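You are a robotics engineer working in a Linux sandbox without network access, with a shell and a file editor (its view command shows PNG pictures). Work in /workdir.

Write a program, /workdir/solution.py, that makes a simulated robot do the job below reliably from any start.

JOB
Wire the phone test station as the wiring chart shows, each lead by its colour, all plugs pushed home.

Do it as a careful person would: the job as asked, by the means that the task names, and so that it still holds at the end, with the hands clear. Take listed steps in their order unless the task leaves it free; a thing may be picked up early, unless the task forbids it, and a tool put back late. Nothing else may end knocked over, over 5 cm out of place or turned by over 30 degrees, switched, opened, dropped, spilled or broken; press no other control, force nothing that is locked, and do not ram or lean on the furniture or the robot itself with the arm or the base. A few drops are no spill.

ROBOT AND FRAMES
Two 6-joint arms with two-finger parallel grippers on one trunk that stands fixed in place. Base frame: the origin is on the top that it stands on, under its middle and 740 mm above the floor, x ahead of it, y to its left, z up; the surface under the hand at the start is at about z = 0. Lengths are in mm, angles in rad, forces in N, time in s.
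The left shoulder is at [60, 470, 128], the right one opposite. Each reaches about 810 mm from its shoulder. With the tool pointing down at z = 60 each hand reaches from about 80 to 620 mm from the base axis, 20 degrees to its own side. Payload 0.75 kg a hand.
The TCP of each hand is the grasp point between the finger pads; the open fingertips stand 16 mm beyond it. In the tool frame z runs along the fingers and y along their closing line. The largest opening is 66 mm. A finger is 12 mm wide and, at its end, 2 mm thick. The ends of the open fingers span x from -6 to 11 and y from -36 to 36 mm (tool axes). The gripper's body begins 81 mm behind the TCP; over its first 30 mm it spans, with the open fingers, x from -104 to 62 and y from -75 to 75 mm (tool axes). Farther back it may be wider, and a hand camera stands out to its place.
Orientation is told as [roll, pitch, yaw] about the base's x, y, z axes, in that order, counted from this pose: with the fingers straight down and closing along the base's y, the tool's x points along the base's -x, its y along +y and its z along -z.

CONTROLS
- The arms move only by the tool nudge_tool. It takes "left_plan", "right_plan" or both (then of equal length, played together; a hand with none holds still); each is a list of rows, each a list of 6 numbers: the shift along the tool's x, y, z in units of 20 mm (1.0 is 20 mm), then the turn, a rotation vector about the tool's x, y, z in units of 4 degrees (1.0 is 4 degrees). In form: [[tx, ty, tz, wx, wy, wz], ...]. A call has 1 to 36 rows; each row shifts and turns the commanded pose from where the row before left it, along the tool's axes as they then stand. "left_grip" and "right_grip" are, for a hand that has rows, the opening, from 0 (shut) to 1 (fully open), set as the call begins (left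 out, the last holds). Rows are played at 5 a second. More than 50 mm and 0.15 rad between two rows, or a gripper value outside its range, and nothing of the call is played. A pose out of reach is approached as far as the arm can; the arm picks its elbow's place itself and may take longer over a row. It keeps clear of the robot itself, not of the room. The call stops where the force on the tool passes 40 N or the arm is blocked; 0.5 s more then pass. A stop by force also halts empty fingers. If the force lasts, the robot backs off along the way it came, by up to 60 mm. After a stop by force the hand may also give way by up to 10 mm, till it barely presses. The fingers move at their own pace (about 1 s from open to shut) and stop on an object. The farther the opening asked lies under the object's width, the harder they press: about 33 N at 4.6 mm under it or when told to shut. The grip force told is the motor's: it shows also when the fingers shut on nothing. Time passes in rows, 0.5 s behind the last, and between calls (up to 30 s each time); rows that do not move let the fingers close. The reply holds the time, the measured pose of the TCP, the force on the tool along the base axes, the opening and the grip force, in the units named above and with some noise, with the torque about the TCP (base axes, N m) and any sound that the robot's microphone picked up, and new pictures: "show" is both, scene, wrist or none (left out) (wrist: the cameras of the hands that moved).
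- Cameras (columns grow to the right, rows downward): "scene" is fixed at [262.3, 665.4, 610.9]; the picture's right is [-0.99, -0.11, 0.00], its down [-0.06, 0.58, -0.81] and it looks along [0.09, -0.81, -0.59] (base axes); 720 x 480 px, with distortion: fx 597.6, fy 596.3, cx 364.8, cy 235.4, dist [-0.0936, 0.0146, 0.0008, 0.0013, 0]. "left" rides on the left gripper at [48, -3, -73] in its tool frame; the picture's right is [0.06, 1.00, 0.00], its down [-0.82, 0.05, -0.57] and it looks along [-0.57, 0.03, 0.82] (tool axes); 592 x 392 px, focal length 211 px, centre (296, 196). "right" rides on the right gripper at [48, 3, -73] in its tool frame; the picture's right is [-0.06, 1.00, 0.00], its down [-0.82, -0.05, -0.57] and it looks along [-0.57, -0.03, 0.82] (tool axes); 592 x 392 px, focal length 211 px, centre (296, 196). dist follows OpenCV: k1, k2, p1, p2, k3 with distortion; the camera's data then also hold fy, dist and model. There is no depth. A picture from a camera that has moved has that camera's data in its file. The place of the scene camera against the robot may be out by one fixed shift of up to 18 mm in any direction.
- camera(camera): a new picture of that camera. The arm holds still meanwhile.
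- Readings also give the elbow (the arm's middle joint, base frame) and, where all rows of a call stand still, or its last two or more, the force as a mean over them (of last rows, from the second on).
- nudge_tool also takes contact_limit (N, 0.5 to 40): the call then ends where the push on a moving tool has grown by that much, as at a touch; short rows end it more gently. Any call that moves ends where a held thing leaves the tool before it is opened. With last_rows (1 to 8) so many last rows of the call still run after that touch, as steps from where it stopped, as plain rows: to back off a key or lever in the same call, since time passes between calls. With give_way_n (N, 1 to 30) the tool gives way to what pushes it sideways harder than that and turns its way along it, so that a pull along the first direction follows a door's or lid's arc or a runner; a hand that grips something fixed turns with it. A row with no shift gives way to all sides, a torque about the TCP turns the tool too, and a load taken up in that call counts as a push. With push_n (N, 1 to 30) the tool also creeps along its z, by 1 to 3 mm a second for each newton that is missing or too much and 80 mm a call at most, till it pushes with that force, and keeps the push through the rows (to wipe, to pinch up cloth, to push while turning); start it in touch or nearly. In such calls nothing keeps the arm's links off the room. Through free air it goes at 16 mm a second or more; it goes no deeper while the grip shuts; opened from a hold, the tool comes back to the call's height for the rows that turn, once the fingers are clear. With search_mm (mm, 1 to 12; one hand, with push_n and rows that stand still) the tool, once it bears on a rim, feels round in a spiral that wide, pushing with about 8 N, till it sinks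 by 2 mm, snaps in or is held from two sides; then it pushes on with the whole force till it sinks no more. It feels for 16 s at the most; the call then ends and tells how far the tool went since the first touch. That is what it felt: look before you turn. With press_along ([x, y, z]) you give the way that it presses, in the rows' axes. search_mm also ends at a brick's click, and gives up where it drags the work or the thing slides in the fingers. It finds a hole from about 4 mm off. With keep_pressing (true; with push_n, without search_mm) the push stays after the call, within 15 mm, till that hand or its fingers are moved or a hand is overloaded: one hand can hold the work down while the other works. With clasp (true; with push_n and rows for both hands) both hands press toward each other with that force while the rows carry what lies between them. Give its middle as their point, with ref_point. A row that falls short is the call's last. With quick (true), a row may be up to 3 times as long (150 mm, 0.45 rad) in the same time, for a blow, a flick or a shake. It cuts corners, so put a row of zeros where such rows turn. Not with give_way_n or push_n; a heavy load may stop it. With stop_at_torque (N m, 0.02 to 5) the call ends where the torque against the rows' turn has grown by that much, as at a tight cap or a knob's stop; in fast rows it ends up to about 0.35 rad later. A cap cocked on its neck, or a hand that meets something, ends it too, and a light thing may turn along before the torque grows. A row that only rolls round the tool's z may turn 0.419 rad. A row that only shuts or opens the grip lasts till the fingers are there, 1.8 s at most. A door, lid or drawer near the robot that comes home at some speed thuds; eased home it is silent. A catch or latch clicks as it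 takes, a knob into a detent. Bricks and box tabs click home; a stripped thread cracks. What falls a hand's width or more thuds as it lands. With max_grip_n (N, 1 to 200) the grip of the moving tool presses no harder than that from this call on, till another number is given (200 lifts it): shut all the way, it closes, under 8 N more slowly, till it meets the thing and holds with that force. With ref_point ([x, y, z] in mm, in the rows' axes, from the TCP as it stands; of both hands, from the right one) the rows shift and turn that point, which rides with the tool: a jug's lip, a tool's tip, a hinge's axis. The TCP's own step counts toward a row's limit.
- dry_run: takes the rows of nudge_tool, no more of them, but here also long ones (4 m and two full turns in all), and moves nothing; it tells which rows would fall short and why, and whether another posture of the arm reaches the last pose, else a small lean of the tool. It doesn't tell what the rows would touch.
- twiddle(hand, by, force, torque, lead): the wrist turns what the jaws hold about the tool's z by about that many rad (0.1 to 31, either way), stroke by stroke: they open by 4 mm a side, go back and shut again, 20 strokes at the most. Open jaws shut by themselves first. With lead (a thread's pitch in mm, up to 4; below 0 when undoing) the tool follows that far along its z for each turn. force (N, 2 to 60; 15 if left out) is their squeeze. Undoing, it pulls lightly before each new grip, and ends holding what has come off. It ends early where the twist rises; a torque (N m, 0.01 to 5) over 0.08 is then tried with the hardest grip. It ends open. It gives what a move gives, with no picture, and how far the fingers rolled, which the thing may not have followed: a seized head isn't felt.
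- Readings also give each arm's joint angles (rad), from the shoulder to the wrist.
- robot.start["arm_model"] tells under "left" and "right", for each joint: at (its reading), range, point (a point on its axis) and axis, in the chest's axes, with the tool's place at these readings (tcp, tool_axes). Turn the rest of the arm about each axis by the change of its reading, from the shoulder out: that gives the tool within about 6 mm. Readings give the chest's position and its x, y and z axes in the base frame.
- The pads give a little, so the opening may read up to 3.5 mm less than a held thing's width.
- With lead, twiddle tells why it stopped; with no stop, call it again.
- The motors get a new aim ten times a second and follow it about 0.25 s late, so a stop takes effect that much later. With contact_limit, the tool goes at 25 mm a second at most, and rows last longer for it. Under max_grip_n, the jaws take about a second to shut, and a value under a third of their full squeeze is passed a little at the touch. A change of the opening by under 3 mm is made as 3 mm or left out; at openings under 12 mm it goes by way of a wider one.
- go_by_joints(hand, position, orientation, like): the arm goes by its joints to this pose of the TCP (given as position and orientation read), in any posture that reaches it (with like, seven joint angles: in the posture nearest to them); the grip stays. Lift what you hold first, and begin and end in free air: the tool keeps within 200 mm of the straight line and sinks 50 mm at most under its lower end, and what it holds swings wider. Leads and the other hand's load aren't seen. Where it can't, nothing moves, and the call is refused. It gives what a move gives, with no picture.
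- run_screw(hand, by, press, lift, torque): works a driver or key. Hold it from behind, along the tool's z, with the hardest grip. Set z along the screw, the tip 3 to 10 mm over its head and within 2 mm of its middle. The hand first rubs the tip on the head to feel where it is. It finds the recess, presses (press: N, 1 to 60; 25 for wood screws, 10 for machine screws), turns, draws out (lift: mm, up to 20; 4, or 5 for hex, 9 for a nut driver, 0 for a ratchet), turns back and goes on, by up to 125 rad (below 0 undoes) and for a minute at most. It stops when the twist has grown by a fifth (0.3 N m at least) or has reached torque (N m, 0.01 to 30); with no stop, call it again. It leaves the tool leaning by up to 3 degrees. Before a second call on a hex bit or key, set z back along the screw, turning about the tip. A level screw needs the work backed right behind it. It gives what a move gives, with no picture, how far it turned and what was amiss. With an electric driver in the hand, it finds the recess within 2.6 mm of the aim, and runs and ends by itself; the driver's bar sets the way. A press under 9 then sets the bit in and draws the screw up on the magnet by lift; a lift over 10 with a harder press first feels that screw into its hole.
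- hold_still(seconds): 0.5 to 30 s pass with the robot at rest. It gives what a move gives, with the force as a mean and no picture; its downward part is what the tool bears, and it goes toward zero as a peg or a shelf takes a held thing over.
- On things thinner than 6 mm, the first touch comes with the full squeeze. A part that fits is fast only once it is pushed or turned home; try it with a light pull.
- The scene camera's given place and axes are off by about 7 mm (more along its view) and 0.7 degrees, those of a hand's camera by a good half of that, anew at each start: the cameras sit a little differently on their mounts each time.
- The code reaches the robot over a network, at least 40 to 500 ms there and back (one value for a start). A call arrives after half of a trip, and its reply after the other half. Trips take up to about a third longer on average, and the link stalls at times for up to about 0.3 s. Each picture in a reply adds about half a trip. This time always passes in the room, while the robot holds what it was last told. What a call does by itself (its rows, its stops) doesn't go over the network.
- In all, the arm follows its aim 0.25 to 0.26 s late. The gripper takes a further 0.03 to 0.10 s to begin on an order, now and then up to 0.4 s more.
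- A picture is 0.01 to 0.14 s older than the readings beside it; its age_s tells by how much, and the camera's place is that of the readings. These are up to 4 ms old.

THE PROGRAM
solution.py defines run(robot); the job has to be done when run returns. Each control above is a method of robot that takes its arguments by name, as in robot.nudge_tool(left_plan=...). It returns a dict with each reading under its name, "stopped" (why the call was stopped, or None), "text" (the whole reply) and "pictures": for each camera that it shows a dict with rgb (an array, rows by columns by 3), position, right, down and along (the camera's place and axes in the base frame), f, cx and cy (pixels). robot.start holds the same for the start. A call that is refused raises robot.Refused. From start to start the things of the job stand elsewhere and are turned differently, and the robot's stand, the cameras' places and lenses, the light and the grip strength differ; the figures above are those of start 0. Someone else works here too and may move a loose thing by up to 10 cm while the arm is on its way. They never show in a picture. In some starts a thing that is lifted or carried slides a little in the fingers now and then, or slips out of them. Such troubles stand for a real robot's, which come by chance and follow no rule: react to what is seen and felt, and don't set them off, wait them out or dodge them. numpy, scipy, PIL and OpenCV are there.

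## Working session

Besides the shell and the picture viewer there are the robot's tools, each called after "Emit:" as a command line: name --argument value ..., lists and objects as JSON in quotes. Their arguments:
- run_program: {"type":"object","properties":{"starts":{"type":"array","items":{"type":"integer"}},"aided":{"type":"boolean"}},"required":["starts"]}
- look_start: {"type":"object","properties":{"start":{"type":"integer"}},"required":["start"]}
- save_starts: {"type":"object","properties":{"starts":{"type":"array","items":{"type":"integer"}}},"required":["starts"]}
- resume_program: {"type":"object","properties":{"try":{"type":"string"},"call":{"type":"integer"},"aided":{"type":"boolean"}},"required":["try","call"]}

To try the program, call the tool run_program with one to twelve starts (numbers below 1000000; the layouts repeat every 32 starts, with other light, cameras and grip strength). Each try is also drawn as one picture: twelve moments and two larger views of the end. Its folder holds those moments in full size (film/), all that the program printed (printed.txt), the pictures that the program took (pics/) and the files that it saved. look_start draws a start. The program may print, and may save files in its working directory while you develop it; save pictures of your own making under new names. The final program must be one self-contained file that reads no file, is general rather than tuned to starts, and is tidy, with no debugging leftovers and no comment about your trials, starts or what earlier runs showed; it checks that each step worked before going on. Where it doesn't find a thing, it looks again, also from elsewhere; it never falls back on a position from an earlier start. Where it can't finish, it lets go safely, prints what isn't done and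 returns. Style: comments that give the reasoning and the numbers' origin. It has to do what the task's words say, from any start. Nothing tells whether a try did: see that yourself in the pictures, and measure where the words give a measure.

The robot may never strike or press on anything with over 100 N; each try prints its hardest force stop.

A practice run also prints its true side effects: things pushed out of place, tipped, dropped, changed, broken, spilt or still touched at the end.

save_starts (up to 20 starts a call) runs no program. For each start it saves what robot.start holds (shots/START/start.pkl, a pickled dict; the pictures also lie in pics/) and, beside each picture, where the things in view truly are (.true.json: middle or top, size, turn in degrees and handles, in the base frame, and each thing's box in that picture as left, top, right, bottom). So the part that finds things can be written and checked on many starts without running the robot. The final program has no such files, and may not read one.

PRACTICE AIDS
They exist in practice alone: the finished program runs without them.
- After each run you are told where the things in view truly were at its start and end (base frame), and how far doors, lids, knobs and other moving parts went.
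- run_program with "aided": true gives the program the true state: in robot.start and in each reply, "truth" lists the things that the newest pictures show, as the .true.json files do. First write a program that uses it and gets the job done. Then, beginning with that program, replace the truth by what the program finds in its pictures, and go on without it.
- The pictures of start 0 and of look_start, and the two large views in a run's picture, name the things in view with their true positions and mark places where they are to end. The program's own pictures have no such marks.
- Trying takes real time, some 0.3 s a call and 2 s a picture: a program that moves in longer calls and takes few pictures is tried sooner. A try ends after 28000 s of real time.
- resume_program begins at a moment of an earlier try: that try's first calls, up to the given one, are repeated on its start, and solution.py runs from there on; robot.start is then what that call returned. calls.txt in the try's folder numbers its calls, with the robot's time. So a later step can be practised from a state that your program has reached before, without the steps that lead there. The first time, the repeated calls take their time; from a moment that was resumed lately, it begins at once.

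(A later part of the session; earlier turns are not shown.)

```bash
cd /workdir; cat src/b_shapes.py src/c_hand.py
```

```text
# ---------------------------------------------------------------- models of what is seen
# A model is a table of points on a thing's edges. Each row: the point (on the axis of the
# edge's rounding), the normals of the two faces that meet there, the rounding's radius, the
# colour weights under which the inside is higher than the outside, and 1 for a flat border
# (there the second normal points outward in the face).

DARK, WARM, RED, GREEN = (-.33, -.33, -.33), (.7, 0, -.7), (.7, -.7, 0), (-.7, .7, 0)
BLUE, YELLOW, WHITE = (-.7, 0, .7), (.35, .35, -.7), (-1.5, 0, 1.7)
X, Y, Z = np.eye(3)


def edge(start, end, first, second, radius, colour, count, flat=0):
    along = np.linspace(start, end, 2 * count + 1)[1::2]
    return np.hstack([along, np.tile(np.r_[first, second, radius, colour, flat], (count, 1))])


def box_edges(low, high, radius, colour, counts, corner=0.0):
    """The twelve edges of a rounded box; `corner` is a larger radius of the upright ones."""
    low, high, rows = np.array(low, float), np.array(high, float), []
    middle, half, corner = (low + high) / 2, (high - low) / 2, max(corner, radius)
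    for a, b, c in ((0, 1, 2), (1, 2, 0), (2, 0, 1)):
        r = corner if a == 2 else radius
        run = np.eye(3)[a] * (half[a] - (radius if a == 2 else corner))
        for first in (np.eye(3)[b], -np.eye(3)[b]):
            for second in (np.eye(3)[c], -np.eye(3)[c]):
                centre = middle + first * (half[b] - r) + second * (half[c] - r)
                rows.append(edge(centre - run, centre + run, first, second, r, colour, counts[a]))
    return np.vstack(rows)


def panel_edges(near, far, width, height, colour, counts, corner=2.0):
    """The border of a level rectangle, such as a screen."""
    rows = []
    for x, out in ((near, -X), (far, X)):
        rows.append(edge((x, corner - width / 2, height), (x, width / 2 - corner, height),
                         Z, out, 0, colour, counts[1], 1))
    for s in (-1, 1):
        rows.append(edge((near + corner, s * width / 2, height), (far - corner, s * width / 2, height),
                         Z, s * Y, 0, colour, counts[0], 1))
    return np.vstack(rows)


class Device:
    """A box of the station. Its frame: under the middle of the front, x into it, z up."""

    def __init__(self, size, colour, place, screen=None, screen_colour=DARK, foot=0.0,
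                 radius=2.5, corner=0.0):
        depth, width, height = size
        self.low, self.high = np.array([0, -width / 2, foot]), np.array([depth, width / 2, height])
        self.place = place
        parts = [box_edges(self.low, self.high, radius, colour, (12, 12, 2 if foot else 6), corner)]
        if screen is not None:
            parts.append(panel_edges(*screen, height, screen_colour, (8, 10), corner or 2.0))
        self.edges = np.vstack(parts)


def phone(colour, place):
    return Device((152, 76, 48), colour, place, (5, 143.5, 66), -np.array(colour) + np.array(DARK) / 2,
                  foot=33.7, radius=2.0, corner=10.0)


# Sizes and places along the row were measured from hand camera pictures, to about half a millimetre.
DEVICES = {
    "reader": Device((119, 69.5, 56), WARM, 275, (9, 34.5, 55.5)),
    "computer": Device((124, 124, 63), DARK, 160, (27.5, 96, 104.5)),
    "green phone": phone(GREEN, 40),
    "pink phone": phone(RED, -60),
    "meter": Device((69.5, 94, 59), DARK, -175, (15, 54, 74.5)),
    "charger": Device((100, 65.5, 59), WHITE, -275),
}


# ---------------------------------------------------------------- pictures

class View:
    """A hand camera's picture, scaled so that the bench top is (1, 1, 1)."""

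    def __init__(self, picture, free):
        self.f = picture["f"]
        self.centre = np.array([picture["cx"], picture["cy"]]) - 0.5
        self.free = free
        rgb = picture["rgb"].astype(np.float32)
        self.rgb = rgb / bench_colour(rgb, free)
        self.size = np.array(rgb.shape[1::-1])

    def project(self, points):
        """Pixels of points in the camera's frame."""
        return self.centre + self.f * points[..., :2] / np.maximum(points[..., 2:], 1.0)

    def sample(self, pixels, image=None):
        flat = np.asarray(pixels, np.float32).reshape(-1, 2)
        padded = np.zeros((-(-len(flat) // 1024) * 1024 or 1024, 2), np.float32)
        padded[:len(flat)] = flat
        image = self.rgb if image is None else image
        values = cv2.remap(image, padded.reshape(-1, 1024, 2), None, cv2.INTER_LINEAR)
        return values.reshape((-1,) + image.shape[2:])[:len(flat)].reshape(pixels.shape[:-1] + image.shape[2:])

    def sees(self, pixels):
        return self.sample(pixels, self.free) > 0.99

    def outline(self, edges, pose):
        """The visible edge points of a model at this pose in the camera's frame: their rows,
        their places in the model, their pixels and the outward directions in the picture."""
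        eye = -pose[:3, :3].T @ pose[:3, 3]
        points, first, second, flat = edges[:, :3], edges[:, 3:6], edges[:, 6:9], edges[:, 13] > 0
        tangent = np.cross(first, second)
        ray = points - eye
        ray /= np.linalg.norm(ray, axis=1)[:, None]
        out = np.cross(tangent, ray)
        across = np.linalg.norm(out, axis=1)
        out *= (np.sign(np.sum(out * np.where(flat[:, None], second, first + second), 1))
                / np.maximum(across, 1e-6))[:, None]
        shown = np.where(flat, np.sum(first * ray, 1) < -0.15,
                         (np.sum(out * first, 1) > 0) & (np.sum(out * second, 1) > 0))
        points = points + edges[:, 9:10] * out
        seen = apply(pose, points)
        rows = np.flatnonzero(shown & (across > 0.2) & (seen[:, 2] > 20))
        points, seen = points[rows], seen[rows]
        pixels = self.project(seen)
        run = self.project(seen + tangent[rows] @ pose[:3, :3].T * 0.1) - pixels
        normals = run[:, ::-1] * [1, -1] / np.maximum(np.linalg.norm(run, axis=1), 1e-9)[:, None]
        outward = self.project(seen + out[rows] @ pose[:3, :3].T * 0.1) - pixels
        return rows, points, pixels, normals * np.sign(np.sum(normals * outward, 1))[:, None]

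    def find_edges(self, pixels, normals, colours, reach, least=0.02):
        """For each point, the step in colour nearest to it along its normal: where it lies,
        and whether there is one."""
        steps = np.arange(-reach - 1.5, reach + 1.6, 0.5)
        line = pixels[:, None] + normals[:, None] * steps[:, None]
        side = normals[:, None, ::-1] * [1, -1]
        profile = sum(self.sample(line + k * side) for k in (-1, 0, 1)) / 3
        profile = np.einsum("nsc,nc->ns", profile, colours)
        slope = (profile[:, :-4] - profile[:, 4:]) / 2
        steps = steps[2:-2]
        middle = slope[:, 1:-1]
        peaks = (middle >= slope[:, :-2]) & (middle > slope[:, 2:]) & self.sees(line)[:, 3:-3]
        merit = np.where(peaks, middle, 0) * np.exp(-0.5 * (steps[1:-1] / reach) ** 2 * 2)
        best = merit.argmax(1) + 1
        n = np.arange(len(pixels))
        before, top, after = slope[n, best - 1], slope[n, best], slope[n, best + 1]
        offset = steps[best] + 0.25 * (before - after) / np.minimum(before - 2 * top + after, -1e-6)
        found = (merit.max(1, initial=0) > 0) & (top > least) & self.sees(pixels)
        return pixels + normals * offset[:, None], found

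    def misfit(self, seen, targets, normals):
        """How far points in the camera's frame lie off their edges (pixels), and how that
        changes as they shift along the camera's axes."""
        off = np.sum((self.project(seen) - targets) * normals, 1)
        slope = np.c_[normals, -np.sum(normals * seen[:, :2], 1) / seen[:, 2]] * (self.f / seen[:, 2:])
        return off, slope


def bench_colour(rgb, free):
    """The commonest pale, slightly warm colour in the picture."""
    pixels = rgb[::3, ::3][free[::3, ::3] > 0] + 1
    red, blue = np.log(pixels[:, 0] / pixels[:, 1]), np.log(pixels[:, 2] / pixels[:, 1])
    pale = pixels[(np.abs(red - 0.13) < 0.2) & (np.abs(blue + 0.23) < 0.25) & (pixels[:, 1] > 60)]
    return np.median(pale if len(pale) > 100 else pixels, axis=0).astype(np.float32)


def robust(off, scale):
    """Weights that fade out edges far off the rest."""
    return 1 / (1 + (off / scale) ** 2) ** 2


def hidden(points, eye, low, high):
    """Whether a box stands between the eye and the points (all in the box's frame)."""
    ray = points - eye
    ray = np.where(np.abs(ray) < 1e-6, 1e-6, ray)
    a, b = (low - eye) / ray, (high - eye) / ray
    enter, leave = np.minimum(a, b).max(1), np.maximum(a, b).min(1)
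    return (enter < leave) & (enter < 1) & (leave > 0)


# ---------------------------------------------------------------- hands

# A finger's outline in the tool's frame, y counted outward from half the opening. These corners
# were triangulated from hand camera pictures at several openings, with the tip set 16 mm out.
FINGER_ROOT, TIP_FAR, TIP_NEAR, FINGER_BACK = np.array(
    [[-17.7, 4.9, -40.0], [1.2, 0.0, 14.0], [11.0, 0.6, 16.0], [17.8, 17.7, -20.0]])


def gripper_points(opening):
    """Points on the fingers, the camera and the gripper's body, in the tool's frame."""
    finger = np.array([[11, 2, 16], [1, 2, 14], [15, 10, -2], [-8, 4, -12], [18, 18, -20], [-18, 8, -40], [30, 35, -50]])
    points = np.vstack([finger + Y * opening / 2,
                        [[72, 25, -62], [35, 25, -55], [62, 75, -81], [-20, 75, -81], [-104, 75, -81], [-104, 0, -81]]])
    return np.vstack([points, points * [1, -1, 1]])


class Hand(Arm):
    """An arm with its camera."""

    def __init__(self, robot, side):
        super().__init__(robot, side)
        self.sign = 1 if side == "left" else -1
        picture = robot.start["pictures"][side]
        axes = np.transpose([picture["right"], picture["down"], picture["along"]])
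        self.mount = invert(self.pose) @ frame(Rotation.from_matrix(axes).as_matrix(), picture["position"])

    def finger(self, s):
        corners = np.array([FINGER_ROOT, TIP_FAR, TIP_NEAR, FINGER_BACK])
        return (corners + [0, self.opening / 2, 0]) * [1, s, 1]

    def view(self, margin=2):
        """The newest picture, with the part that the gripper covers marked."""
        picture = self.reply["pictures"][self.side]
        height, width = picture["rgb"].shape[:2]
        covered = np.zeros((height, width), np.uint8)
        for s in (-1, 1):
            seen = apply(invert(self.mount), self.finger(s))
            root, far, near, back = [picture["cx"], picture["cy"]] + picture["f"] * seen[:, :2] / seen[:, 2:] - 0.5
            up = (root - far) / np.linalg.norm(root - far)
            out = (back - near) / np.linalg.norm(back - near)
            # Some 35 pixels beyond the tip the finger's carriage takes over from its back.
            knee = near + out * 110
            outline = [far + up * 600, far, near, knee, knee + [s * 600, 0], knee + [s * 600, 600]]
            cv2.fillPoly(covered, [np.int32(np.round(np.array(outline) * 16))], 1, shift=4)
        covered[[0, -1]], covered[:, [0, -1]] = 1, 1
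        covered = cv2.dilate(covered, np.ones((2 * margin + 1,) * 2, np.uint8))
        return View(picture, (1 - covered).astype(np.float32))

    def finger_points(self):
        """Points on the fingers' outline, the outline's run there, and a way that is outward."""
        points, runs, outs = [], [], []
        for s in (-1, 1):
            root, far, near, back = self.finger(s)
            for a, b, count, out in ((far, root, 14, (-s, 0)), (near, far, 4, (-s, 0)),
                                     (near, (near + back) / 2, 10, (0, -1))):
                points += list(np.linspace(a, b, count + 2)[1:-1])
                runs += [(b - a) / np.linalg.norm(b - a)] * count
                outs += [out] * count
        return np.array(points), np.array(runs), np.array(outs)

    def find_mount(self):
        """Fits the camera's place to the fingers' outline: it is told up to 8 mm wrong."""
        picture = self.reply["pictures"][self.side]
        view = View(picture, np.pad(np.ones(np.subtract(picture["rgb"].shape[:2], 2), np.float32), 1))
        points, runs, outs = self.finger_points()
        seen = apply(invert(self.mount), points)
        run = view.project(seen + 0.1 * runs @ self.mount[:3, :3]) - view.project(seen)
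        normals = run[:, ::-1] * [1, -1] / np.linalg.norm(run, axis=1)[:, None]
        normals *= np.sign(np.sum(normals * outs, 1))[:, None]
        steps = np.arange(-12, 12.1, 1.0)
        shifts = np.stack(np.meshgrid(steps, steps, steps), -1).reshape(-1, 1, 3)
        pixels = view.project(seen + shifts)
        grey = np.minimum(view.rgb.mean(2), 0.7)
        contrast = view.sample(pixels + 2 * normals, grey) - view.sample(pixels - 2 * normals, grey)
        shift = shifts[contrast.sum(1).argmax(), 0]
        for reach in (4, 3, 2, 2):
            targets, found = view.find_edges(view.project(seen + shift), normals,
                                             np.tile(DARK, (len(seen), 1)), reach, 0.08)
            off, slope = view.misfit(seen + shift, targets, normals)
            weights = found * robust(off, reach / 2)
            shift = shift - np.linalg.solve(slope.T * weights @ slope + 0.01 * np.eye(3), slope.T * weights @ off)
        share = np.mean(found & (np.abs(off) < 0.8))
        if share > 0.6:
            self.mount = shifted(self.mount, -self.mount[:3, :3] @ shift)
        return share
```

```bash
cd /workdir; cat src/d_world.py src/e_plugs.py
```

```text
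# ---------------------------------------------------------------- the map

class World:
    """Where the station stands and how far each hand truly is from its readings.

    One Kalman filter holds both. Its state: the station's x, y and heading, then for each arm
    six joint offsets and a rest of shift and turn that changes as the arm moves.
    """

    OFFSETS = np.radians([0.7, 0.7, 0.7, 3.0, 3.0, 3.0])
    REST = np.r_[3.0, 3.0, 3.0, np.radians([0.7, 0.7, 0.7])]

    def __init__(self, hands):
        self.first = {hand.side: 3 + 12 * k for k, hand in enumerate(hands)}
        self.state = np.r_[400.0, np.zeros(26)]
        self.spread = np.diag(np.r_[150.0, 150.0, 0.2, np.tile(np.r_[self.OFFSETS, self.REST], 2)] ** 2)
        self.last = {hand.side: hand.pose for hand in hands}

    @property
    def station(self):
        return frame(about_z(self.state[2]), (*self.state[:2], 0))

    def devices(self):
        return {name: self.station @ shifted(np.eye(4), Y * device.place) for name, device in DEVICES.items()}

    def tool(self, hand):
        """The tool's true pose."""
        errors = self.state[self.first[hand.side]:][:12]
        return moved(hand.forward(hand.q + errors[:6])[0], errors[6:])

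    def camera(self, hand):
        return self.tool(hand) @ hand.mount

    def reading(self, hand, pose, q):
        """The joint readings near q at which the tool truly has this pose, or None."""
        errors = self.state[self.first[hand.side]:][:12]
        q = hand.inverse(moved(pose, -errors[6:]), q + errors[:6])
        return None if q is None else q - errors[:6]

    def catch_up(self, hand):
        """The farther the arm has gone, the less is known about the rest of its error."""
        step = gap(self.last[hand.side], hand.pose)
        self.last[hand.side] = hand.pose
        doubt = 1 - np.exp(-(np.linalg.norm(step[:3]) + 200 * np.linalg.norm(step[3:]) + 3) / 400)
        rest = self.first[hand.side] + 6 + np.arange(6)
        keep = np.ones(len(self.state))
        keep[rest] = np.sqrt(1 - doubt)
        self.state = self.state * keep
        self.spread = self.spread * np.outer(keep, keep)
        self.spread[rest, rest] += doubt * self.REST ** 2

    def match(self, view, camera, poses, reach):
        """The devices' visible edge points (in the station's frame), where the picture has an
        edge near each, its normal, and whether there was one."""
        parts = []
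        for name, pose in poses.items():
            rows, points, pixels, normals = view.outline(DEVICES[name].edges, invert(camera) @ pose)
            clear = view.sees(pixels)
            for other in poses:
                if other != name:
                    into = invert(poses[other])
                    clear &= ~hidden(apply(into @ pose, points), apply(into, camera[:3, 3]),
                                     DEVICES[other].low - 1, DEVICES[other].high + 1)
            parts.append(np.c_[points + Y * DEVICES[name].place, pixels, normals, DEVICES[name].edges[rows, 10:13]][clear])
        points, pixels, normals, colours = np.split(np.vstack(parts), [3, 5, 7], axis=1)
        targets, found = view.find_edges(pixels, normals, colours, reach)
        return points, targets, normals, found

    def rough_places(self, view, camera):
        """Slides each device's outline over the bench and takes the best-fitting row of them."""
        into = invert(camera)
        xs, ys = np.arange(240, 580, 4.0), np.arange(-560, 560, 4.0)
        soft = cv2.GaussianBlur(view.rgb, (0, 0), 1.2)
        scores = {}
        for name, device in DEVICES.items():
            score = np.zeros((len(xs), len(ys)), np.float32)
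            # The outline changes with the view, so it is drawn anew for each tile of places.
            for i in range(0, len(xs), 17):
                for j in range(0, len(ys), 14):
                    grid = np.stack(np.meshgrid(xs[i:i + 17], ys[j:j + 14], [0.0], indexing="ij"), -1)[:, :, 0]
                    if abs(grid[..., 1].mean() - device.place) > 260:
                        continue
                    rows, points, _, normals = view.outline(device.edges[::2], into @ frame(np.eye(3), grid.mean((0, 1))))
                    pixels = view.project(apply(into, grid[:, :, None] + points))
                    step = view.sample(pixels - 2 * normals, soft) - view.sample(pixels + 2 * normals, soft)
                    step = np.sum(step * device.edges[::2][rows, 10:13], -1)
                    score[i:i + 17, j:j + 14] = np.sum(np.clip(step / 0.2, -1, 1) * view.sees(pixels), -1) / max(len(rows), 1)
            scores[name] = score
        names = list(DEVICES)
        window = np.ones((13, 13), np.uint8)      # a device is within 24 mm of where its neighbour says
        gaps = [int(round((DEVICES[a].place - DEVICES[b].place) / 4)) for a, b in zip(names, names[1:])]
        totals = [scores[names[0]]]
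        for name, cells in zip(names[1:], gaps):
            totals.append(scores[name] + np.roll(cv2.dilate(totals[-1], window), -cells, 1))
        allowed, places = np.ones_like(totals[0]), {}
        for name, total, cells in zip(names[::-1], totals[::-1], gaps[::-1] + [0]):
            i, j = np.unravel_index(np.where(allowed > 0, total, -9).argmax(), total.shape)
            if scores[name][i, j] > 0.2:
                places[name] = frame(np.eye(3), (xs[i], ys[j], 0))
            allowed = np.zeros_like(total)
            allowed[i, j] = 1
            allowed = np.roll(cv2.dilate(allowed, window), cells, 1)
        return places

    def equations(self, hand, view, spots, targets, normals):
        """The misfit of points of the station and its slope against the state."""
        tool = self.tool(hand)
        camera, spots = tool @ hand.mount, apply(self.station, spots)
        off, slope = view.misfit(apply(invert(camera), spots), targets, normals)
        slope = slope @ camera[:3, :3].T
        full, h = np.zeros((len(off), len(self.state))), self.first[hand.side]
        full[:, :2], full[:, 2] = slope[:, :2], np.cross(spots - self.station[:3, 3], slope)[:, 2]
        full[:, h + 6:h + 12] = -np.c_[slope, np.cross(spots - tool[:3, 3], slope)]
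        full[:, h:h + 6] = full[:, h + 6:h + 12] @ hand.forward(hand.q + self.state[h:h + 6])[1]
        return off, full

    def observe(self, hand, view, reaches=(6, 4, 3, 2, 2), rough=None, least=0.5):
        """Updates the map from a picture, if at least that share of the edges then fits.
        `rough` is a first match that doesn't rest on the map."""
        self.catch_up(hand)
        before, known = self.state, np.linalg.inv(self.spread)
        for reach in reaches:
            points, targets, normals, found = rough or self.match(view, self.camera(hand), self.devices(), reach)
            for scale in ((1e3, 1e3, 30, 12, reach) if rough else (reach, reach / 2)):
                off, slope = self.equations(hand, view, points, targets, normals)
                # Neighbouring points share their errors, so each counts as good to a pixel only.
                weights = found * robust(off, scale)
                information = known + slope.T * weights @ slope
                self.state = self.state + np.linalg.solve(information, known @ (before - self.state) - slope.T * weights @ off)
            rough = None
        fitting = np.sum(found & (np.abs(off) < 1.0))
        self.fit = fitting, len(off)
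        if fitting < max(15, least * len(off)):
            self.state = before
            return False
        self.spread = np.linalg.inv(information)
        return True

    def survey(self, hand, view):
        """Finds the station in a picture whose pose may be several degrees off."""
        for pitch, yaw in ((0, 0), (0, 1), (0, -1), (1, 0), (-1, 0), (1, 1), (-1, -1), (1, -1), (-1, 1)):
            camera = moved(self.camera(hand), np.r_[0, 0, 0, 0, 0.07 * pitch, 0.12 * yaw])
            places = self.rough_places(view, camera)
            if len(places) >= 3 and self.observe(hand, view, (6, 8, 6, 5, 4, 3, 2, 2),
                                                 self.match(view, camera, places, 6), 0.7):
                return True
        return False


# ---------------------------------------------------------------- plugs

class Kind:
    """A size of plug. Its frame: the middle of the body's front, x along the nose, z up."""

    def __init__(self, name, length, width, height, nose):
        self.name, self.length, self.width, self.height, self.nose = name, length, width, height, nose
        self.low, self.high = np.array([-length, -width / 2, -height / 2]), np.array([0, width / 2, height / 2])

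    def edges(self, colour):
        """The body's edges and those of the strain relief, which tapers from 6.5 to 4.5 mm."""
        parts = [box_edges(self.low, self.high, 1.2, colour, (8, 6, 2))]
        for back, radius in ((3, 2.95), (5, 2.75), (7, 2.55), (9, 2.35)):
            spot = (-self.length - back, 0, 0)
            parts += [edge(spot, spot, a, b, radius, colour, 1) for a in (Y, -Y) for b in (Z, -Z)]
        return np.vstack(parts)


WIDE, NARROW = Kind("wide", 24, 17, 9, 9), Kind("narrow", 23, 12, 8, 7)
LEADS = {"yellow": YELLOW, "black": DARK, "red": RED, "blue": BLUE}
PLUG_EDGES = {(colour, kind): kind.edges(LEADS[colour]) for colour in LEADS for kind in (WIDE, NARROW)}


def likeness(rgb, colour):
    """From 0 to 1, how much each pixel has a lead's colour."""
    red, green, blue = np.moveaxis(rgb, -1, 0)
    top = rgb.max(-1)
    if colour == "black":
        return np.clip((0.68 - top) / 0.3, 0, 1) * np.clip(2 - 5 * (top - rgb.min(-1)) / (top + 0.15), 0, 1)
    lead = {"yellow": np.minimum(red, green) - blue, "red": red - np.maximum(green, blue),
            "blue": blue - np.maximum(red, green)}[colour]
    return np.clip((lead / (top + 0.15) - 0.08) / 0.27, 0, 1)


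def plug_outline(view, colour, kind, pose):
    """The outline of a plug at this pose in the camera's frame, less what the plug itself covers."""
    edges = PLUG_EDGES[colour, kind]
    rows, points, pixels, normals = view.outline(edges, pose)
    eye = invert(pose)[:3, 3]
    ray = (points - eye) / np.linalg.norm(points - eye, axis=1)[:, None]
    relief = edges[rows, 9] > 2
    clear = np.where(relief, ~hidden(points + 60 * ray, eye, kind.low - 0.8, kind.high + 0.8),
                     ~hidden(points + 60 * ray, eye, np.array([-kind.length - 40, -3.6, -3.6]),
                             np.array([-kind.length, 3.6, 3.6])))
    return points[clear], pixels[clear], normals[clear]


def fit_plug(view, camera, colour, kind, pose, doubt, reaches=(3, 2, 2)):
    """Fits a plug's pose to its edges. `doubt` is how far it may be off, in its own axes.
    Returns the pose, the share of the visible outline that fits and the share that is visible."""
    known, change = np.diag(1 / np.square(doubt)), np.zeros(6)
    start = invert(camera) @ pose
    for reach in reaches:
        points, pixels, normals = plug_outline(view, colour, kind, start @ moved(np.eye(4), change))
        visible = view.sees(pixels)
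        if visible.sum() < 6:
            return pose, 0.0, 0.0
        targets, found = view.find_edges(pixels, normals, np.tile(LEADS[colour], (len(points), 1)), reach, 0.04)
        for scale in (reach, reach / 2):
            now = start @ moved(np.eye(4), change)
            off, slope = view.misfit(apply(now, points), targets, normals)
            slope = slope @ now[:3, :3]
            slope = np.c_[slope, np.cross(points, slope)]
            weights = found * robust(off, scale) / 0.6 ** 2
            change = change - np.linalg.solve(known + slope.T * weights @ slope, known @ change + slope.T * weights @ off)
    return pose @ moved(np.eye(4), change), np.sum(found & (np.abs(off) < 0.9)) / visible.sum(), visible.mean()


class Plug:
    def __init__(self, colour, kind, pose, merit):
        self.colour, self.kind, self.pose, self.merit = colour, kind, pose, merit

    @property
    def middle(self):
        return apply(self.pose, (-self.kind.length / 2, 0, 0))

    @property
    def heading(self):
        return np.arctan2(self.pose[1, 0], self.pose[0, 0])

    def level(self):
        return frame(about_z(self.heading), self.pose[:3, 3])


def plug_merit(view, camera, like, colour, kind, pose):
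    """From 0 to 1: colour inside the outline, none outside it, and a cable that leaves at the back."""
    local = invert(camera) @ pose
    points, pixels, normals = plug_outline(view, colour, kind, local)
    step = max(1.3, 1.2 * view.f / local[2, 3])
    seen = view.sees(pixels + step * normals)
    if seen.mean() < 0.55:
        return 0.0
    contrast = (view.sample(pixels - step * normals, like) - view.sample(pixels + step * normals, like))[seen].mean()
    fan = np.radians(np.arange(-40, 41, 8))[:, None, None]
    cable = np.array([-kind.length - 10, 0, -1.5]) + np.array([3, 7, 11, 15])[:, None] * (-np.cos(fan) * X + np.sin(fan) * Y)
    cable = view.project(apply(local, cable))
    tail = np.where(view.sees(cable), view.sample(cable, like), 0.5).mean(1).max()
    return contrast * (0.6 + 0.4 * min(1.0, tail / 0.6))


def find_plugs(view, camera, colour, devices):
    """The plugs of one colour that lie on the bench within 330 mm of the camera, best first."""
    like = likeness(view.rgb, colour).astype(np.float32)
    eye, span = camera[:3, 3], min(300, 2.6 * camera[2, 3])
    steps = np.arange(-span, span, 1.5)
    grid = np.stack(np.meshgrid(eye[0] + steps, eye[1] + steps, [6.0], indexing="ij"), -1)[:, :, 0]
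    seen = apply(invert(camera), grid)
    pixels = view.project(seen)
    open_bench = view.sees(pixels) & (np.linalg.norm(seen, axis=-1) < 330)
    for name, pose in devices.items():
        open_bench[open_bench] = ~hidden(apply(invert(pose), grid[open_bench]), apply(invert(pose), eye),
                                         DEVICES[name].low * [1, 1, 0] - 3, DEVICES[name].high + 3)
    flat = (view.sample(pixels, like) * open_bench).astype(np.float32)
    # A body fills a 9 mm square, which no cable does, but not much of a 45 mm square.
    thick = cv2.GaussianBlur(cv2.erode(flat, np.ones((5, 5), np.uint8)), (0, 0), 3) - cv2.blur(flat, (31, 31)) * 0.6
    peaks = np.argwhere((thick > 0.12) & (thick >= cv2.dilate(thick, np.ones((15, 15), np.uint8))))
    plugs = []
    for i, j in sorted(peaks, key=lambda p: -thick[tuple(p)])[:6]:
        trials = []
        shifts = np.stack(np.meshgrid(np.arange(-8, 8.1, 2), np.arange(-4.5, 4.6, 1.5), [0.0]), -1).reshape(-1, 1, 3)
        for kind in (WIDE, NARROW):
            scores = []
            for heading in np.radians(np.arange(0, 360, 10)):
                pose = frame(about_z(heading), (*grid[i, j, :2], kind.height / 2)) @ shifted(np.eye(4), X * kind.length / 2)
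                local = invert(camera) @ pose
                points, _, normals = plug_outline(view, colour, kind, local)
                spots, step = view.project(apply(local, points + shifts)), max(1.3, 1.5 * view.f / local[2, 3])
                score = np.mean((view.sample(spots - step * normals, like) - view.sample(spots + step * normals, like))
                                * view.sees(spots), 1)
                scores.append((score.max(), pose @ shifted(np.eye(4), shifts[score.argmax(), 0])))
            best = int(np.argmax([score for score, _ in scores]))
            opposite = max(((best + k) % 36 for k in (17, 18, 19)), key=lambda k: scores[k][0])
            for k in (best, opposite):
                pose, share, _ = fit_plug(view, camera, colour, kind, scores[k][1], (5, 5, 0.3, 0.03, 0.02, 0.3))
                trials.append(Plug(colour, kind, pose, plug_merit(view, camera, like, colour, kind, pose) * (1 + share) / 2))
        plugs.append(max(trials, key=lambda plug: plug.merit))
    return sorted(plugs, key=lambda plug: -plug.merit)
```

```bash
cd /workdir; cat src/f_sockets.py src/g_job.py src/z_main.py
```

```text
# ---------------------------------------------------------------- sockets

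class Socket:
    """A socket 40 mm over the bench. Its frame: the middle of the mouth, x inward, z up."""

    MOUTHS = {WIDE: (13.6, 6.0), NARROW: (9.5, 3.8)}      # inside a bright rim 0.7 mm wide

    def __init__(self, name, device, offset, kind):
        self.name, self.device, self.kind = name, device, kind
        self.place = frame(np.eye(3), (0, DEVICES[device].place + offset, 40.0))

    def find(self, view, camera, pose, reach=3.0):
        """The pose, shifted on the device's front to where the picture shows rim and hole, or None."""
        grain, margin = 0.2, 2.4
        half = np.array(self.MOUTHS[self.kind]) / 2
        local = invert(camera) @ pose
        cells, spare = np.int32((half + margin) / grain), int(reach / grain)
        y, z = np.meshgrid(*(np.arange(-n - spare, n + spare + 1) * grain for n in cells), indexing="ij")
        pixels = view.project(apply(local, np.stack([0 * y, y, z], -1)))
        patch, covered = view.sample(pixels), np.float32(~view.sees(pixels))
        # The picture is blurred by most of a pixel, which is more along the foreshortened way.
        blur = [0.7 / np.linalg.norm(np.diff(pixels, axis=axis), axis=-1).mean() for axis in (1, 0)]
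        inner = np.s_[spare:-spare, spare:-spare]
        hole, outer = (cv2.GaussianBlur(np.float32(np.clip((half[0] + rim - np.abs(y[inner])) / grain + 0.5, 0, 1)
                                                   * np.clip((half[1] + rim - np.abs(z[inner])) / grain + 0.5, 0, 1)),
                                        (0, 0), blur[0], sigmaY=blur[1]) for rim in (0, 0.7))
        shapes = np.array([hole, outer - hole])
        shapes -= shapes.mean((1, 2), keepdims=True)
        ones = np.ones_like(hole)
        sums = np.array([[cv2.matchTemplate(plane, shape, cv2.TM_CCORR) for plane in cv2.split(patch)] for shape in shapes])
        levels = np.einsum("ab,bcij->acij", np.linalg.inv(np.einsum("aij,bij->ab", shapes, shapes)), sums)
        explained = np.sum(levels * sums, (0, 1))
        total = sum(cv2.matchTemplate(plane ** 2, ones, cv2.TM_CCORR)
                    - cv2.matchTemplate(plane, ones, cv2.TM_CCORR) ** 2 / ones.size for plane in cv2.split(patch))
        score = explained / (total + 1e-4 * ones.size) * (np.sum(levels[1] - levels[0], 0) > 0)
        i, j = np.unravel_index(score.argmax(), score.shape)
        self.score = score[i, j]
        if score[i, j] < 0.45 or not (0 < i < 2 * spare and 0 < j < 2 * spare) \
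                or cv2.matchTemplate(covered, ones, cv2.TM_CCORR)[i, j] > 0.05 * ones.size:
            return None
        fine = [0.5 * (a - c) / (a - 2 * b + c) for a, b, c in (score[i - 1:i + 2, j], score[i, j - 1:j + 2])]
        return pose @ shifted(np.eye(4), np.r_[0, np.array([i, j]) - spare + fine] * grain)


SOCKETS = {socket.name: socket for socket in (
    Socket("battery reader LINK", "reader", 0, NARROW),
    Socket("computer READER", "computer", 28, WIDE),
    Socket("computer PHONE", "computer", -28, WIDE),
    Socket("green phone", "green phone", 0, NARROW),
    Socket("pink phone", "pink phone", 0, NARROW),
    Socket("meter OUT", "meter", 24, WIDE),
    Socket("meter IN", "meter", -24, NARROW),
    Socket("charger POWER", "charger", 0, WIDE))}


# ---------------------------------------------------------------- the job

# The wiring chart: each lead's wide and narrow end.
WIRING = {"yellow": ("computer READER", "battery reader LINK"),
          "blue": ("charger POWER", "meter IN"),
          "red": ("meter OUT", "green phone"),
          "black": ("computer PHONE", "pink phone")}

LEANS = (0.5, 0.6, 0.7, 0.38, 0.25, 0.1, -0.1)       # best first


class Setback(Exception):
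    """A step didn't work; the hand is free to try again."""


def along(distance):
    return shifted(np.eye(4), X * distance)


def heading_of(tool):
    return np.arctan2(-tool[0, 1], tool[1, 1])


def note(*words):
    print(*words)


class Job:
    def __init__(self, robot):
        self.robot = robot
        self.hands = [Hand(robot, side) for side in ("left", "right")]
        self.world = World(self.hands)
        self.busy = None        # the hand that is out over the bench
        self.seen = {}          # (colour, kind): the plug as last seen lying on the bench
        self.home = {}          # socket: the colour of the plug that is in it

    # ------------------------------------------------------------ moving

    def posture(self, hand, pose, q=None):
        """The joint readings for a true pose of the tool, or None where the arm can't well take it."""
        wrist, shoulder = apply(pose, (0, 0, -200)), hand.points[1]
        # Upper arm and forearm are 606 mm together; the trunk is a pole of 45 mm radius at the origin.
        reach = wrist[:2] - shoulder[:2]
        nearest = shoulder[:2] + reach * np.clip(-shoulder[:2] @ reach / (reach @ reach), 0, 1)
        if not 150 < np.linalg.norm(wrist - shoulder) < 585 or np.linalg.norm(nearest) < 110:
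            return None
        if q is None:
            bearing = np.arctan2(reach[1], reach[0])
            roll = (heading_of(pose) - bearing + np.pi) % (2 * np.pi) - np.pi
            q = np.array([-hand.sign * bearing, 0.2, 1.5, 0, 1.3, hand.sign * roll])
        q = self.world.reading(hand, pose, q)
        if q is None or np.any(q < hand.limits[:, 0] + 0.08) or np.any(q > hand.limits[:, 1] - 0.08) or q[4] < 0.2:
            return None
        return q

    def clear(self, pose, opening):
        """Whether the gripper keeps off the devices and the trunk."""
        points = apply(pose, gripper_points(opening))
        for name, place in self.world.devices().items():
            local = apply(invert(place), points)
            if np.all((local > DEVICES[name].low - 2) & (local < DEVICES[name].high + 2), 1).any():
                return False
        return np.linalg.norm(points[:, :2], axis=1).min() > 70

    def passable(self, hand, poses):
        pose, q = self.world.tool(hand), hand.q
        for goal in poses:
            step = gap(pose, goal)
            count = int(max(np.linalg.norm(step[:3]) / 60, np.linalg.norm(step[3:]) / 0.3)) + 1
            for k in range(1, count + 1):
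                q = self.world.reading(hand, moved(pose, step * k / count), q)
                if q is None or np.any(q < hand.limits[:, 0] + 0.03) or np.any(q > hand.limits[:, 1] - 0.03) or q[4] < 0.1:
                    return False
            pose = goal
        return True

    def go(self, hand, *poses, **options):
        """Moves the tool straight through true poses."""
        if not self.passable(hand, poses):
            raise Setback("the arm can't get there")
        goals, q = [], hand.q
        for pose in poses:
            q = self.world.reading(hand, pose, q)
            goals.append(hand.forward(q)[0])
        hand.move(*goals, **options)
        if hand.reply["stopped"]:
            raise Setback(hand.reply["stopped"])

    def travel(self, hand, goal, height=110.0, **options):
        """Up, over and down to a pose, turning the way round that the wrist allows."""
        self.call(hand)
        here = self.world.tool(hand)
        ends = [shifted(pose, Z * max(0, height - pose[2, 3])) for pose in (here, goal)]
        spin = (heading_of(goal) - heading_of(here) + np.pi) % (2 * np.pi) - np.pi
        middle = (ends[0][:3, 3] + ends[1][:3, 3]) / 2
        routes = [[]] + [[frame(tool_axes(heading_of(here) + total / 2, 0.15), spot)]
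                         for spot in (middle, self.parked(hand)[:3, 3] - Y * hand.sign * 150)
                         for total in (spin, spin - np.sign(spin) * 2 * np.pi)]
        for route in routes:
            poses = [ends[0], *route, ends[1], goal]
            if self.passable(hand, poses):
                return self.go(hand, *poses, **options)
        raise Setback("the arm can't get there")

    def parked(self, hand):
        return frame(tool_axes(0, 0.1), (270, 340 * hand.sign, 200))

    def call(self, hand):
        """Makes room for a hand: the other one goes to its own side."""
        other, self.busy = self.busy, None
        if other not in (None, hand):
            self.travel(other, self.parked(other), pace=45)
        self.busy = hand

    # ------------------------------------------------------------ looking

    def look(self, hand):
        if hand.side not in (hand.reply.get("pictures") or {}):
            hand.read(self.robot.camera(camera=hand.side))
        view = hand.view()
        self.world.observe(hand, view)
        return view

    def survey(self):
        """Each hand finds its camera's mount over the bare bench, and then the station."""
        for hand in self.hands[::-1]:
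            for x, y in ((190, 170), (170, 100), (220, 260)):
                self.travel(hand, frame(tool_axes(0, -0.35), (x, y * hand.sign, 175)), pace=45, grip=66, show="wrist")
                if hand.find_mount() > 0.6:
                    break
            for x, y, z, lean in ((260, 130, 290, 0.55), (300, 80, 300, 0.45), (220, 160, 300, 0.6)):
                self.travel(hand, frame(tool_axes(0, lean), (x, y * hand.sign, z)), pace=45, show="wrist")
                if self.world.survey(hand, hand.view()):
                    break
            else:
                raise Setback("the station isn't to be seen")

    def socket_pose(self, socket):
        return self.world.station @ socket.place

    def loose_plugs(self, hand, view, colour):
        """The plugs of a colour in this picture, less those that stick in their sockets."""
        camera, plugs = self.world.camera(hand), []
        for plug in find_plugs(view, camera, colour, self.world.devices()):
            ray = (plug.middle - camera[:3, 3]) / np.linalg.norm(plug.middle - camera[:3, 3])
            seated = [apply(self.socket_pose(socket), (-12, 0, 0)) for socket in self.home if self.home[socket] == colour]
            if plug.merit > 0.45 and all(np.linalg.norm(np.cross(spot - camera[:3, 3], ray)) > 16 for spot in seated):
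                plugs.append(plug)
        return plugs

    def remember(self, hand, view):
        for colour in WIRING:
            if list(self.home.values()).count(colour) < 2:
                for plug in self.loose_plugs(hand, view, colour)[::-1]:
                    self.seen[colour, plug.kind] = plug

    def locate(self, colour, kind, near):
        """Looks over the bench, from `near` outward, till the plug has been seen."""
        front = self.world.state[0]
        spots = [np.array([x, y, 165.0]) for x in np.arange(front - 45, 60, -100) for y in (-330, -200, -70, 70, 200, 330)]
        spots.sort(key=lambda spot: np.linalg.norm((spot[:2] - near[:2]) * [1.5, 1]))
        for spot in spots:
            if (colour, kind) in self.seen:
                break
            for hand in sorted(self.hands, key=lambda hand: -spot[1] * hand.sign - 100 * (hand is self.busy)):
                poses = [frame(tool_axes(0, lean), spot + X * (0.1 - lean) * 160) for lean in (0.1, -0.2)]
                poses = [pose for pose in poses if self.posture(hand, pose) is not None and self.clear(pose, 66)]
                if poses:
                    self.travel(hand, poses[0], pace=45, grip=66, show="wrist")
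                    self.remember(hand, self.look(hand))
                    break
        if (colour, kind) not in self.seen:
            raise Setback("the plug isn't to be seen")
        return self.seen[colour, kind]

    # ------------------------------------------------------------ picking up

    def grip_pose(self, plug, lean, height=0.0):
        """The lowest corner of the fingertips stands beside the body, 15 mm behind its front."""
        axes = tool_axes(plug.heading, lean)
        spot = np.r_[apply(plug.pose, (-15, 0, 0))[:2], plug.middle[2] - plug.kind.height / 2 + height]
        return frame(axes, spot - axes @ (TIP_NEAR * [1, 0, 1]))

    def can_hold(self, hand, plug, lean, heights=(0, 60)):
        poses = [self.grip_pose(plug, lean, height) for height in heights]
        return all(self.posture(hand, pose) is not None and self.clear(pose, plug.kind.width + 14) for pose in poses)

    def choose(self, plug, socket):
        """A hand and a lean for picking the plug up, and the bench spot where it has to be laid
        down for the other hand, if this one can't take it to its socket."""
        seated = Plug(plug.colour, plug.kind, self.socket_pose(socket), 1)
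        hands = sorted(self.hands, key=lambda hand: -seated.middle[1] * hand.sign)
        for hand in hands:
            for lean in LEANS[:5]:
                if self.can_hold(hand, plug, lean) and self.can_hold(hand, seated, lean, (0, 30)):
                    return hand, lean, None
        for hand in hands:
            for lean in LEANS:
                if self.can_hold(hand, plug, lean):
                    for spot in self.free_spots(plug, hands[0]):
                        if self.can_hold(hand, spot, lean) and self.can_hold(hands[0], spot, LEANS[0]):
                            return hand, lean, spot
        raise Setback("no hand can take the plug where it lies")

    def free_spots(self, plug, hand):
        front = self.world.state[0]
        return [Plug(plug.colour, plug.kind, frame(about_z(0), (x, y * hand.sign, plug.kind.height / 2)), 1)
                for y in (0, -30, -60, 30) for x in (300, 270, 330, 240) if x < front - 30]

    def pick(self, hand, plug, lean):
        """Takes the plug from the bench. Returns its pose in the tool's frame, or None if it
        wasn't where it had been seen."""
        key, opening = (plug.colour, plug.kind), plug.kind.width + 14
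        self.travel(hand, self.grip_pose(plug, lean, 55), pace=40, grip=66, show="wrist")
        view = self.look(hand)
        del self.seen[key]
        for found in self.loose_plugs(hand, view, plug.colour)[::-1]:
            self.seen[plug.colour, found.kind] = found
        if key not in self.seen or np.linalg.norm(gap(plug.pose, self.seen[key].pose) * [1, 1, 1, 0, 0, 80]) > 25:
            return None
        plug = self.seen.pop(key)
        for _ in range(3):
            self.go(hand, self.grip_pose(plug, lean, 15), pace=15, grip=opening, show="wrist")
            view = self.look(hand)
            pose, share, visible = fit_plug(view, self.world.camera(hand), *key, plug.pose, (3, 3, 1.5, 0.05, 0.05, 0.05), (6, 4, 3, 2))
            note("   close", self.robot.n, round(share, 2), round(visible, 2), gap(plug.pose, pose)[:3], pose[2, 3], np.degrees(turn_vector(about_z(-plug.heading) @ pose[:3, :3])))
            if share < 0.5:
                raise Setback("the plug isn't between the fingers")
            plug.pose = pose
            if abs(apply(invert(self.world.tool(hand)), plug.middle)[1]) < 3:
                break
        grip = self.grip_pose(plug, lean)
        self.go(hand, shifted(grip, -1.5 * Z), pace=8, free=False)
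        high = self.world.tool(hand)[2, 3] - grip[2, 3]
        if high > 1.5:
            hand.play([shifted(hand.aim, -Z * min(high + 1, 5))] * 2)
        note("   down", gap(grip, self.world.tool(hand))[:3], high)
        hand.play([hand.aim] * 5, grip=0)
        held = invert(grip) @ plug.level()
        held[:3, 3] += grip[:3, :3].T @ gap(self.world.tool(hand), grip)[:3] * [1, 0, 1]
        self.check_grip(hand, plug.kind)
        return held

    def check_grip(self, hand, kind):
        # The pads give by up to 3.5 mm.
        if not kind.width - 4 < hand.opening < kind.width + 0.8:
            raise Setback(f"the fingers are {hand.opening} mm apart, which isn't the plug's width")

    def refit(self, hand, view, plug, held):
        """Where the plug sits in the fingers now; it may have slid."""
        self.check_grip(hand, plug.kind)
        pose, share, visible = fit_plug(view, hand.mount, plug.colour, plug.kind, held, (4, 0.5, 2, 0.01, 0.06, 0.01), (6, 4, 3, 2, 2))
        note("   held", self.robot.n, round(share, 2), round(visible, 2), gap(np.eye(4), invert(held) @ pose) * [1, 1, 1, 57, 57, 57], hand.opening)
        return pose if share > 0.6 else held

    def let_go(self, hand, opening):
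        hand.play([hand.aim] * 3, grip=opening)
        here = self.world.tool(hand)
        self.go(hand, shifted(here, 25 * Z - 10 * here[:3, 2]), pace=15)

    def lay_down(self, hand, held, spot):
        goal = spot.pose @ invert(held)
        self.travel(hand, shifted(goal, 15 * Z), 90)
        self.go(hand, goal, pace=8, free=False)
        self.let_go(hand, spot.kind.width + 14)
        self.seen[spot.colour, spot.kind] = spot

    # ------------------------------------------------------------ plugging in

    def insert(self, hand, plug, held, socket):
        nose = plug.kind.nose
        for attempt in range(4):
            mouth = self.socket_pose(socket)
            for distance in (35, 15) if attempt == 0 else (17,):
                goal = mouth @ along(-nose - distance) @ invert(held)
                if distance == 35:
                    self.travel(hand, goal, 90, show="wrist")
                else:
                    self.go(hand, goal, pace=10, show="wrist")
                view = self.look(hand)
                held = self.refit(hand, view, plug, held)
                mouth = socket.find(view, self.world.camera(hand), self.socket_pose(socket))
                note("   socket", round(socket.score, 2), self.world.fit, None if mouth is None else gap(self.socket_pose(socket), mouth)[:3])
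                if mouth is None:
                    mouth = self.socket_pose(socket)
            for distance in (5, 2.5):
                self.go(hand, mouth @ along(-nose - distance) @ invert(held), pace=5, free=False)
                off = apply(invert(mouth) @ self.world.tool(hand) @ held, (nose, 0, 0))
                note("   nose", off)
            reply = hand.play([hand.aim] * 3, push_n=26, search_mm=4, press_along=held[:3, 0].tolist())
            off = gap(np.eye(4), invert(mouth) @ self.world.tool(hand) @ held)
            note("   push", self.robot.n, off * [1, 1, 1, 57, 57, 57], reply.get("heard"), reply.get(f"the {hand.side} tool went since the first touch"), reply["stopped"][:80])
            if "snap" in reply.get("heard", ""):
                self.home[socket] = plug.colour
                self.let_go(hand, plug.kind.width + 14)
                return
        raise Setback("the plug doesn't go in")

    def connect(self, colour, socket):
        near = self.socket_pose(socket)[:3, 3] - 100 * X
        for _ in range(6):
            plug = self.locate(colour, socket.kind, near)
            near = plug.middle
            hand, lean, spot = self.choose(plug, socket)
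            note(self.robot.n, colour, socket.name, plug.middle.round(), np.degrees(plug.heading).round(), round(plug.merit, 2), hand.side, lean, spot and spot.middle)
            held = self.pick(hand, plug, lean)
            if held is None:
                continue
            if spot:
                self.lay_down(hand, held, spot)
            else:
                return self.insert(hand, plug, held, socket)

    def run(self):
        self.survey()
        for colour, names in WIRING.items():
            for name in names:
                self.connect(colour, SOCKETS[name])
        self.call(None)


def run(robot):
    Job(robot).run()
```

```bash
cd /workdir; cat dev.py devx.py off.py vw.py build.sh; ls runs runs/012 runs/012/* | head -80; cat runs/012/*/printed.txt 2>/dev/null | head -70
```

```text
# ---- development only
import pickle as _pk, time as _tm
np.set_printoptions(suppress=True, precision=2, linewidth=220)
class _Rec:
    def __init__(s, r):
        s._r = r; s.start = r.start; s.Refused = r.Refused; s._f = open('log.pk', 'wb'); s.n = 0
        s._put('start', {}, r.start)
    def _put(s, n, k, o):
        o = dict(o)
        o['pictures'] = {c: {**p, 'rgb': cv2.imencode('.png', p['rgb'])[1]} for c, p in (o.get('pictures') or {}).items()}
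        _pk.dump((n, k, o), s._f); s._f.flush()
    def __getattr__(s, n):
        def f(**k):
            o = getattr(s._r, n)(**k); s.n += 1; s._put(n, k, o); return o
        return f
_run = run
def run(robot):
    _run(_Rec(robot))


# ---- experiment helpers
import pickle, os
def save(job, name, **extra):
    d = dict(state=job.world.state, spread=job.world.spread, last=job.world.last,
             hands=[{k: v for k, v in h.__dict__.items() if k not in ('robot', 'reply')} for h in job.hands], extra=extra, n=job.robot.n)
    pickle.dump(d, open(name + '.st', 'wb'))
def restore(robot, path):
    d = pickle.load(open(path, 'rb')); job = Job.__new__(Job); job.robot = robot; job.hands = []
    for h in d['hands']:
        H = Hand.__new__(Hand); H.__dict__.update(h); H.robot = robot; H.read(robot.start); job.hands.append(H)
    job.world = World(job.hands); job.world.state, job.world.spread, job.world.last = d['state'], d['spread'], d['last']
    return job, d['extra']
def deg(g): return np.r_[g[:3], np.degrees(g[3:])]
import glob
exec(''.join(open(f).read() for f in sorted(glob.glob('/workdir/src/[a-y]_*.py'))))
from vw import log,pic,up,lab,crop,montage,load
import time
np.set_printoptions(suppress=True,precision=2,linewidth=220)
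class Fake:
    def __init__(s,o): s.start=o
def dec(o):
    o=dict(o);o['pictures']={c:{**p,'rgb':cv2.imdecode(p['rgb'],1)} for c,p in o['pictures'].items()};return o
def base(view,z): return cv2.resize(np.uint8(np.clip(view.rgb,0,1.4)**.7*200*(0.6+0.4*view.free[...,None])),None,fx=z,fy=z,interpolation=cv2.INTER_CUBIC)
def draw(W,hand,view,z=2,im=None):
    im=base(view,z);p=W.match(view,W.camera(hand),W.devices(),2)[0]
    for u in view.project(apply(invert(W.camera(hand))@W.station,p)): dot(im,u,z)
    return im
def dot(im,u,z,c=(255,0,255),r=1.0): cv2.circle(im,tuple(int(v) for v in np.round(((u+.5)*z-.5)*16)),int(16*r),c,-1,cv2.LINE_AA,4)
class Replay:
    """plays a logged run back to the program, whatever it asks for"""
    Refused=RuntimeError
    def __init__(s,L): s.L=L;s.n=0;s.start=dec(L[0][2])
    def __getattr__(s,name):
        def f(**k):
            s.n+=1
            if s.n>=len(s.L): raise StopIteration
            assert s.L[s.n][0]==name,(s.n,name,s.L[s.n][0])
            o=s.L[s.n][2]
            return dec(o) if o.get('pictures') else o
        return f
def deg(g): return np.r_[g[:3], np.degrees(g[3:])]
import cv2,numpy as np,pickle,sys
from mont import montage,load
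def pics(run):
    L=pickle.load(open(f'runs/{run}/log.pkl','rb'))
    return L
def crop(im,cx,cy,w,h,z):
    im=cv2.getRectSubPix(im,(w,h),(cx,cy))
    return cv2.resize(im,None,fx=z,fy=z,interpolation=cv2.INTER_CUBIC)
def lab(im,t):
    im=np.ascontiguousarray(im); cv2.putText(im,str(t),(4,18),0,0.6,(255,255,0),2); return im
def camR(p): return np.stack([p['right'],p['down'],p['along']],1)
def proj(p,X):
    Y=(np.asarray(X,float)-p['position'])@camR(p)
    return np.stack([p['cx']+p['f']*Y[...,0]/Y[...,2],p['cy']+p['f']*Y[...,1]/Y[...,2]],-1)
def back(p,u,v,z):
    d=camR(p)@np.array([(u-p['cx'])/p['f'],(v-p['cy'])/p['f'],1])
    return p['position']+d*(z-p['position'][2])/d[2]
import glob,os
def log(run,start=None):
    d=glob.glob(f"/workdir/runs/{int(run):03d}_"+("*" if start is None else f"start{start}"))[0]; out=[]
    with open(d+'/log.pk','rb') as f:
        while True:
            try: out.append(pickle.load(f))
            except EOFError: break
    return out
def pic(L,i,c=None):
    P=L[i][2]['pictures']; p=dict(P[c] if c else P.get('left',P.get('right',P.get('scene'))))
    p['rgb']=cv2.imdecode(p['rgb'],1); return p
def up(im,z=1): return cv2.resize(np.ascontiguousarray(im[::-1,::-1]),None,fx=z,fy=z,interpolation=cv2.INTER_CUBIC)
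cd /workdir; cat src/*.py dev.py > solution.py; python3 -c "import solution"
runs:
002_start1
004_start0
005_start0
006_start12
006_start2
007_start12
007_start2
008_start12
009_start2
010_start2
011_start0
011_start1
011_start10
011_start11
011_start13
011_start3
011_start4
011_start5
011_start6
011_start7
011_start8
011_start9
012_start2ls: cannot access 'runs/012': No such file or directory
ls: cannot access 'runs/012/*': No such file or directory
```

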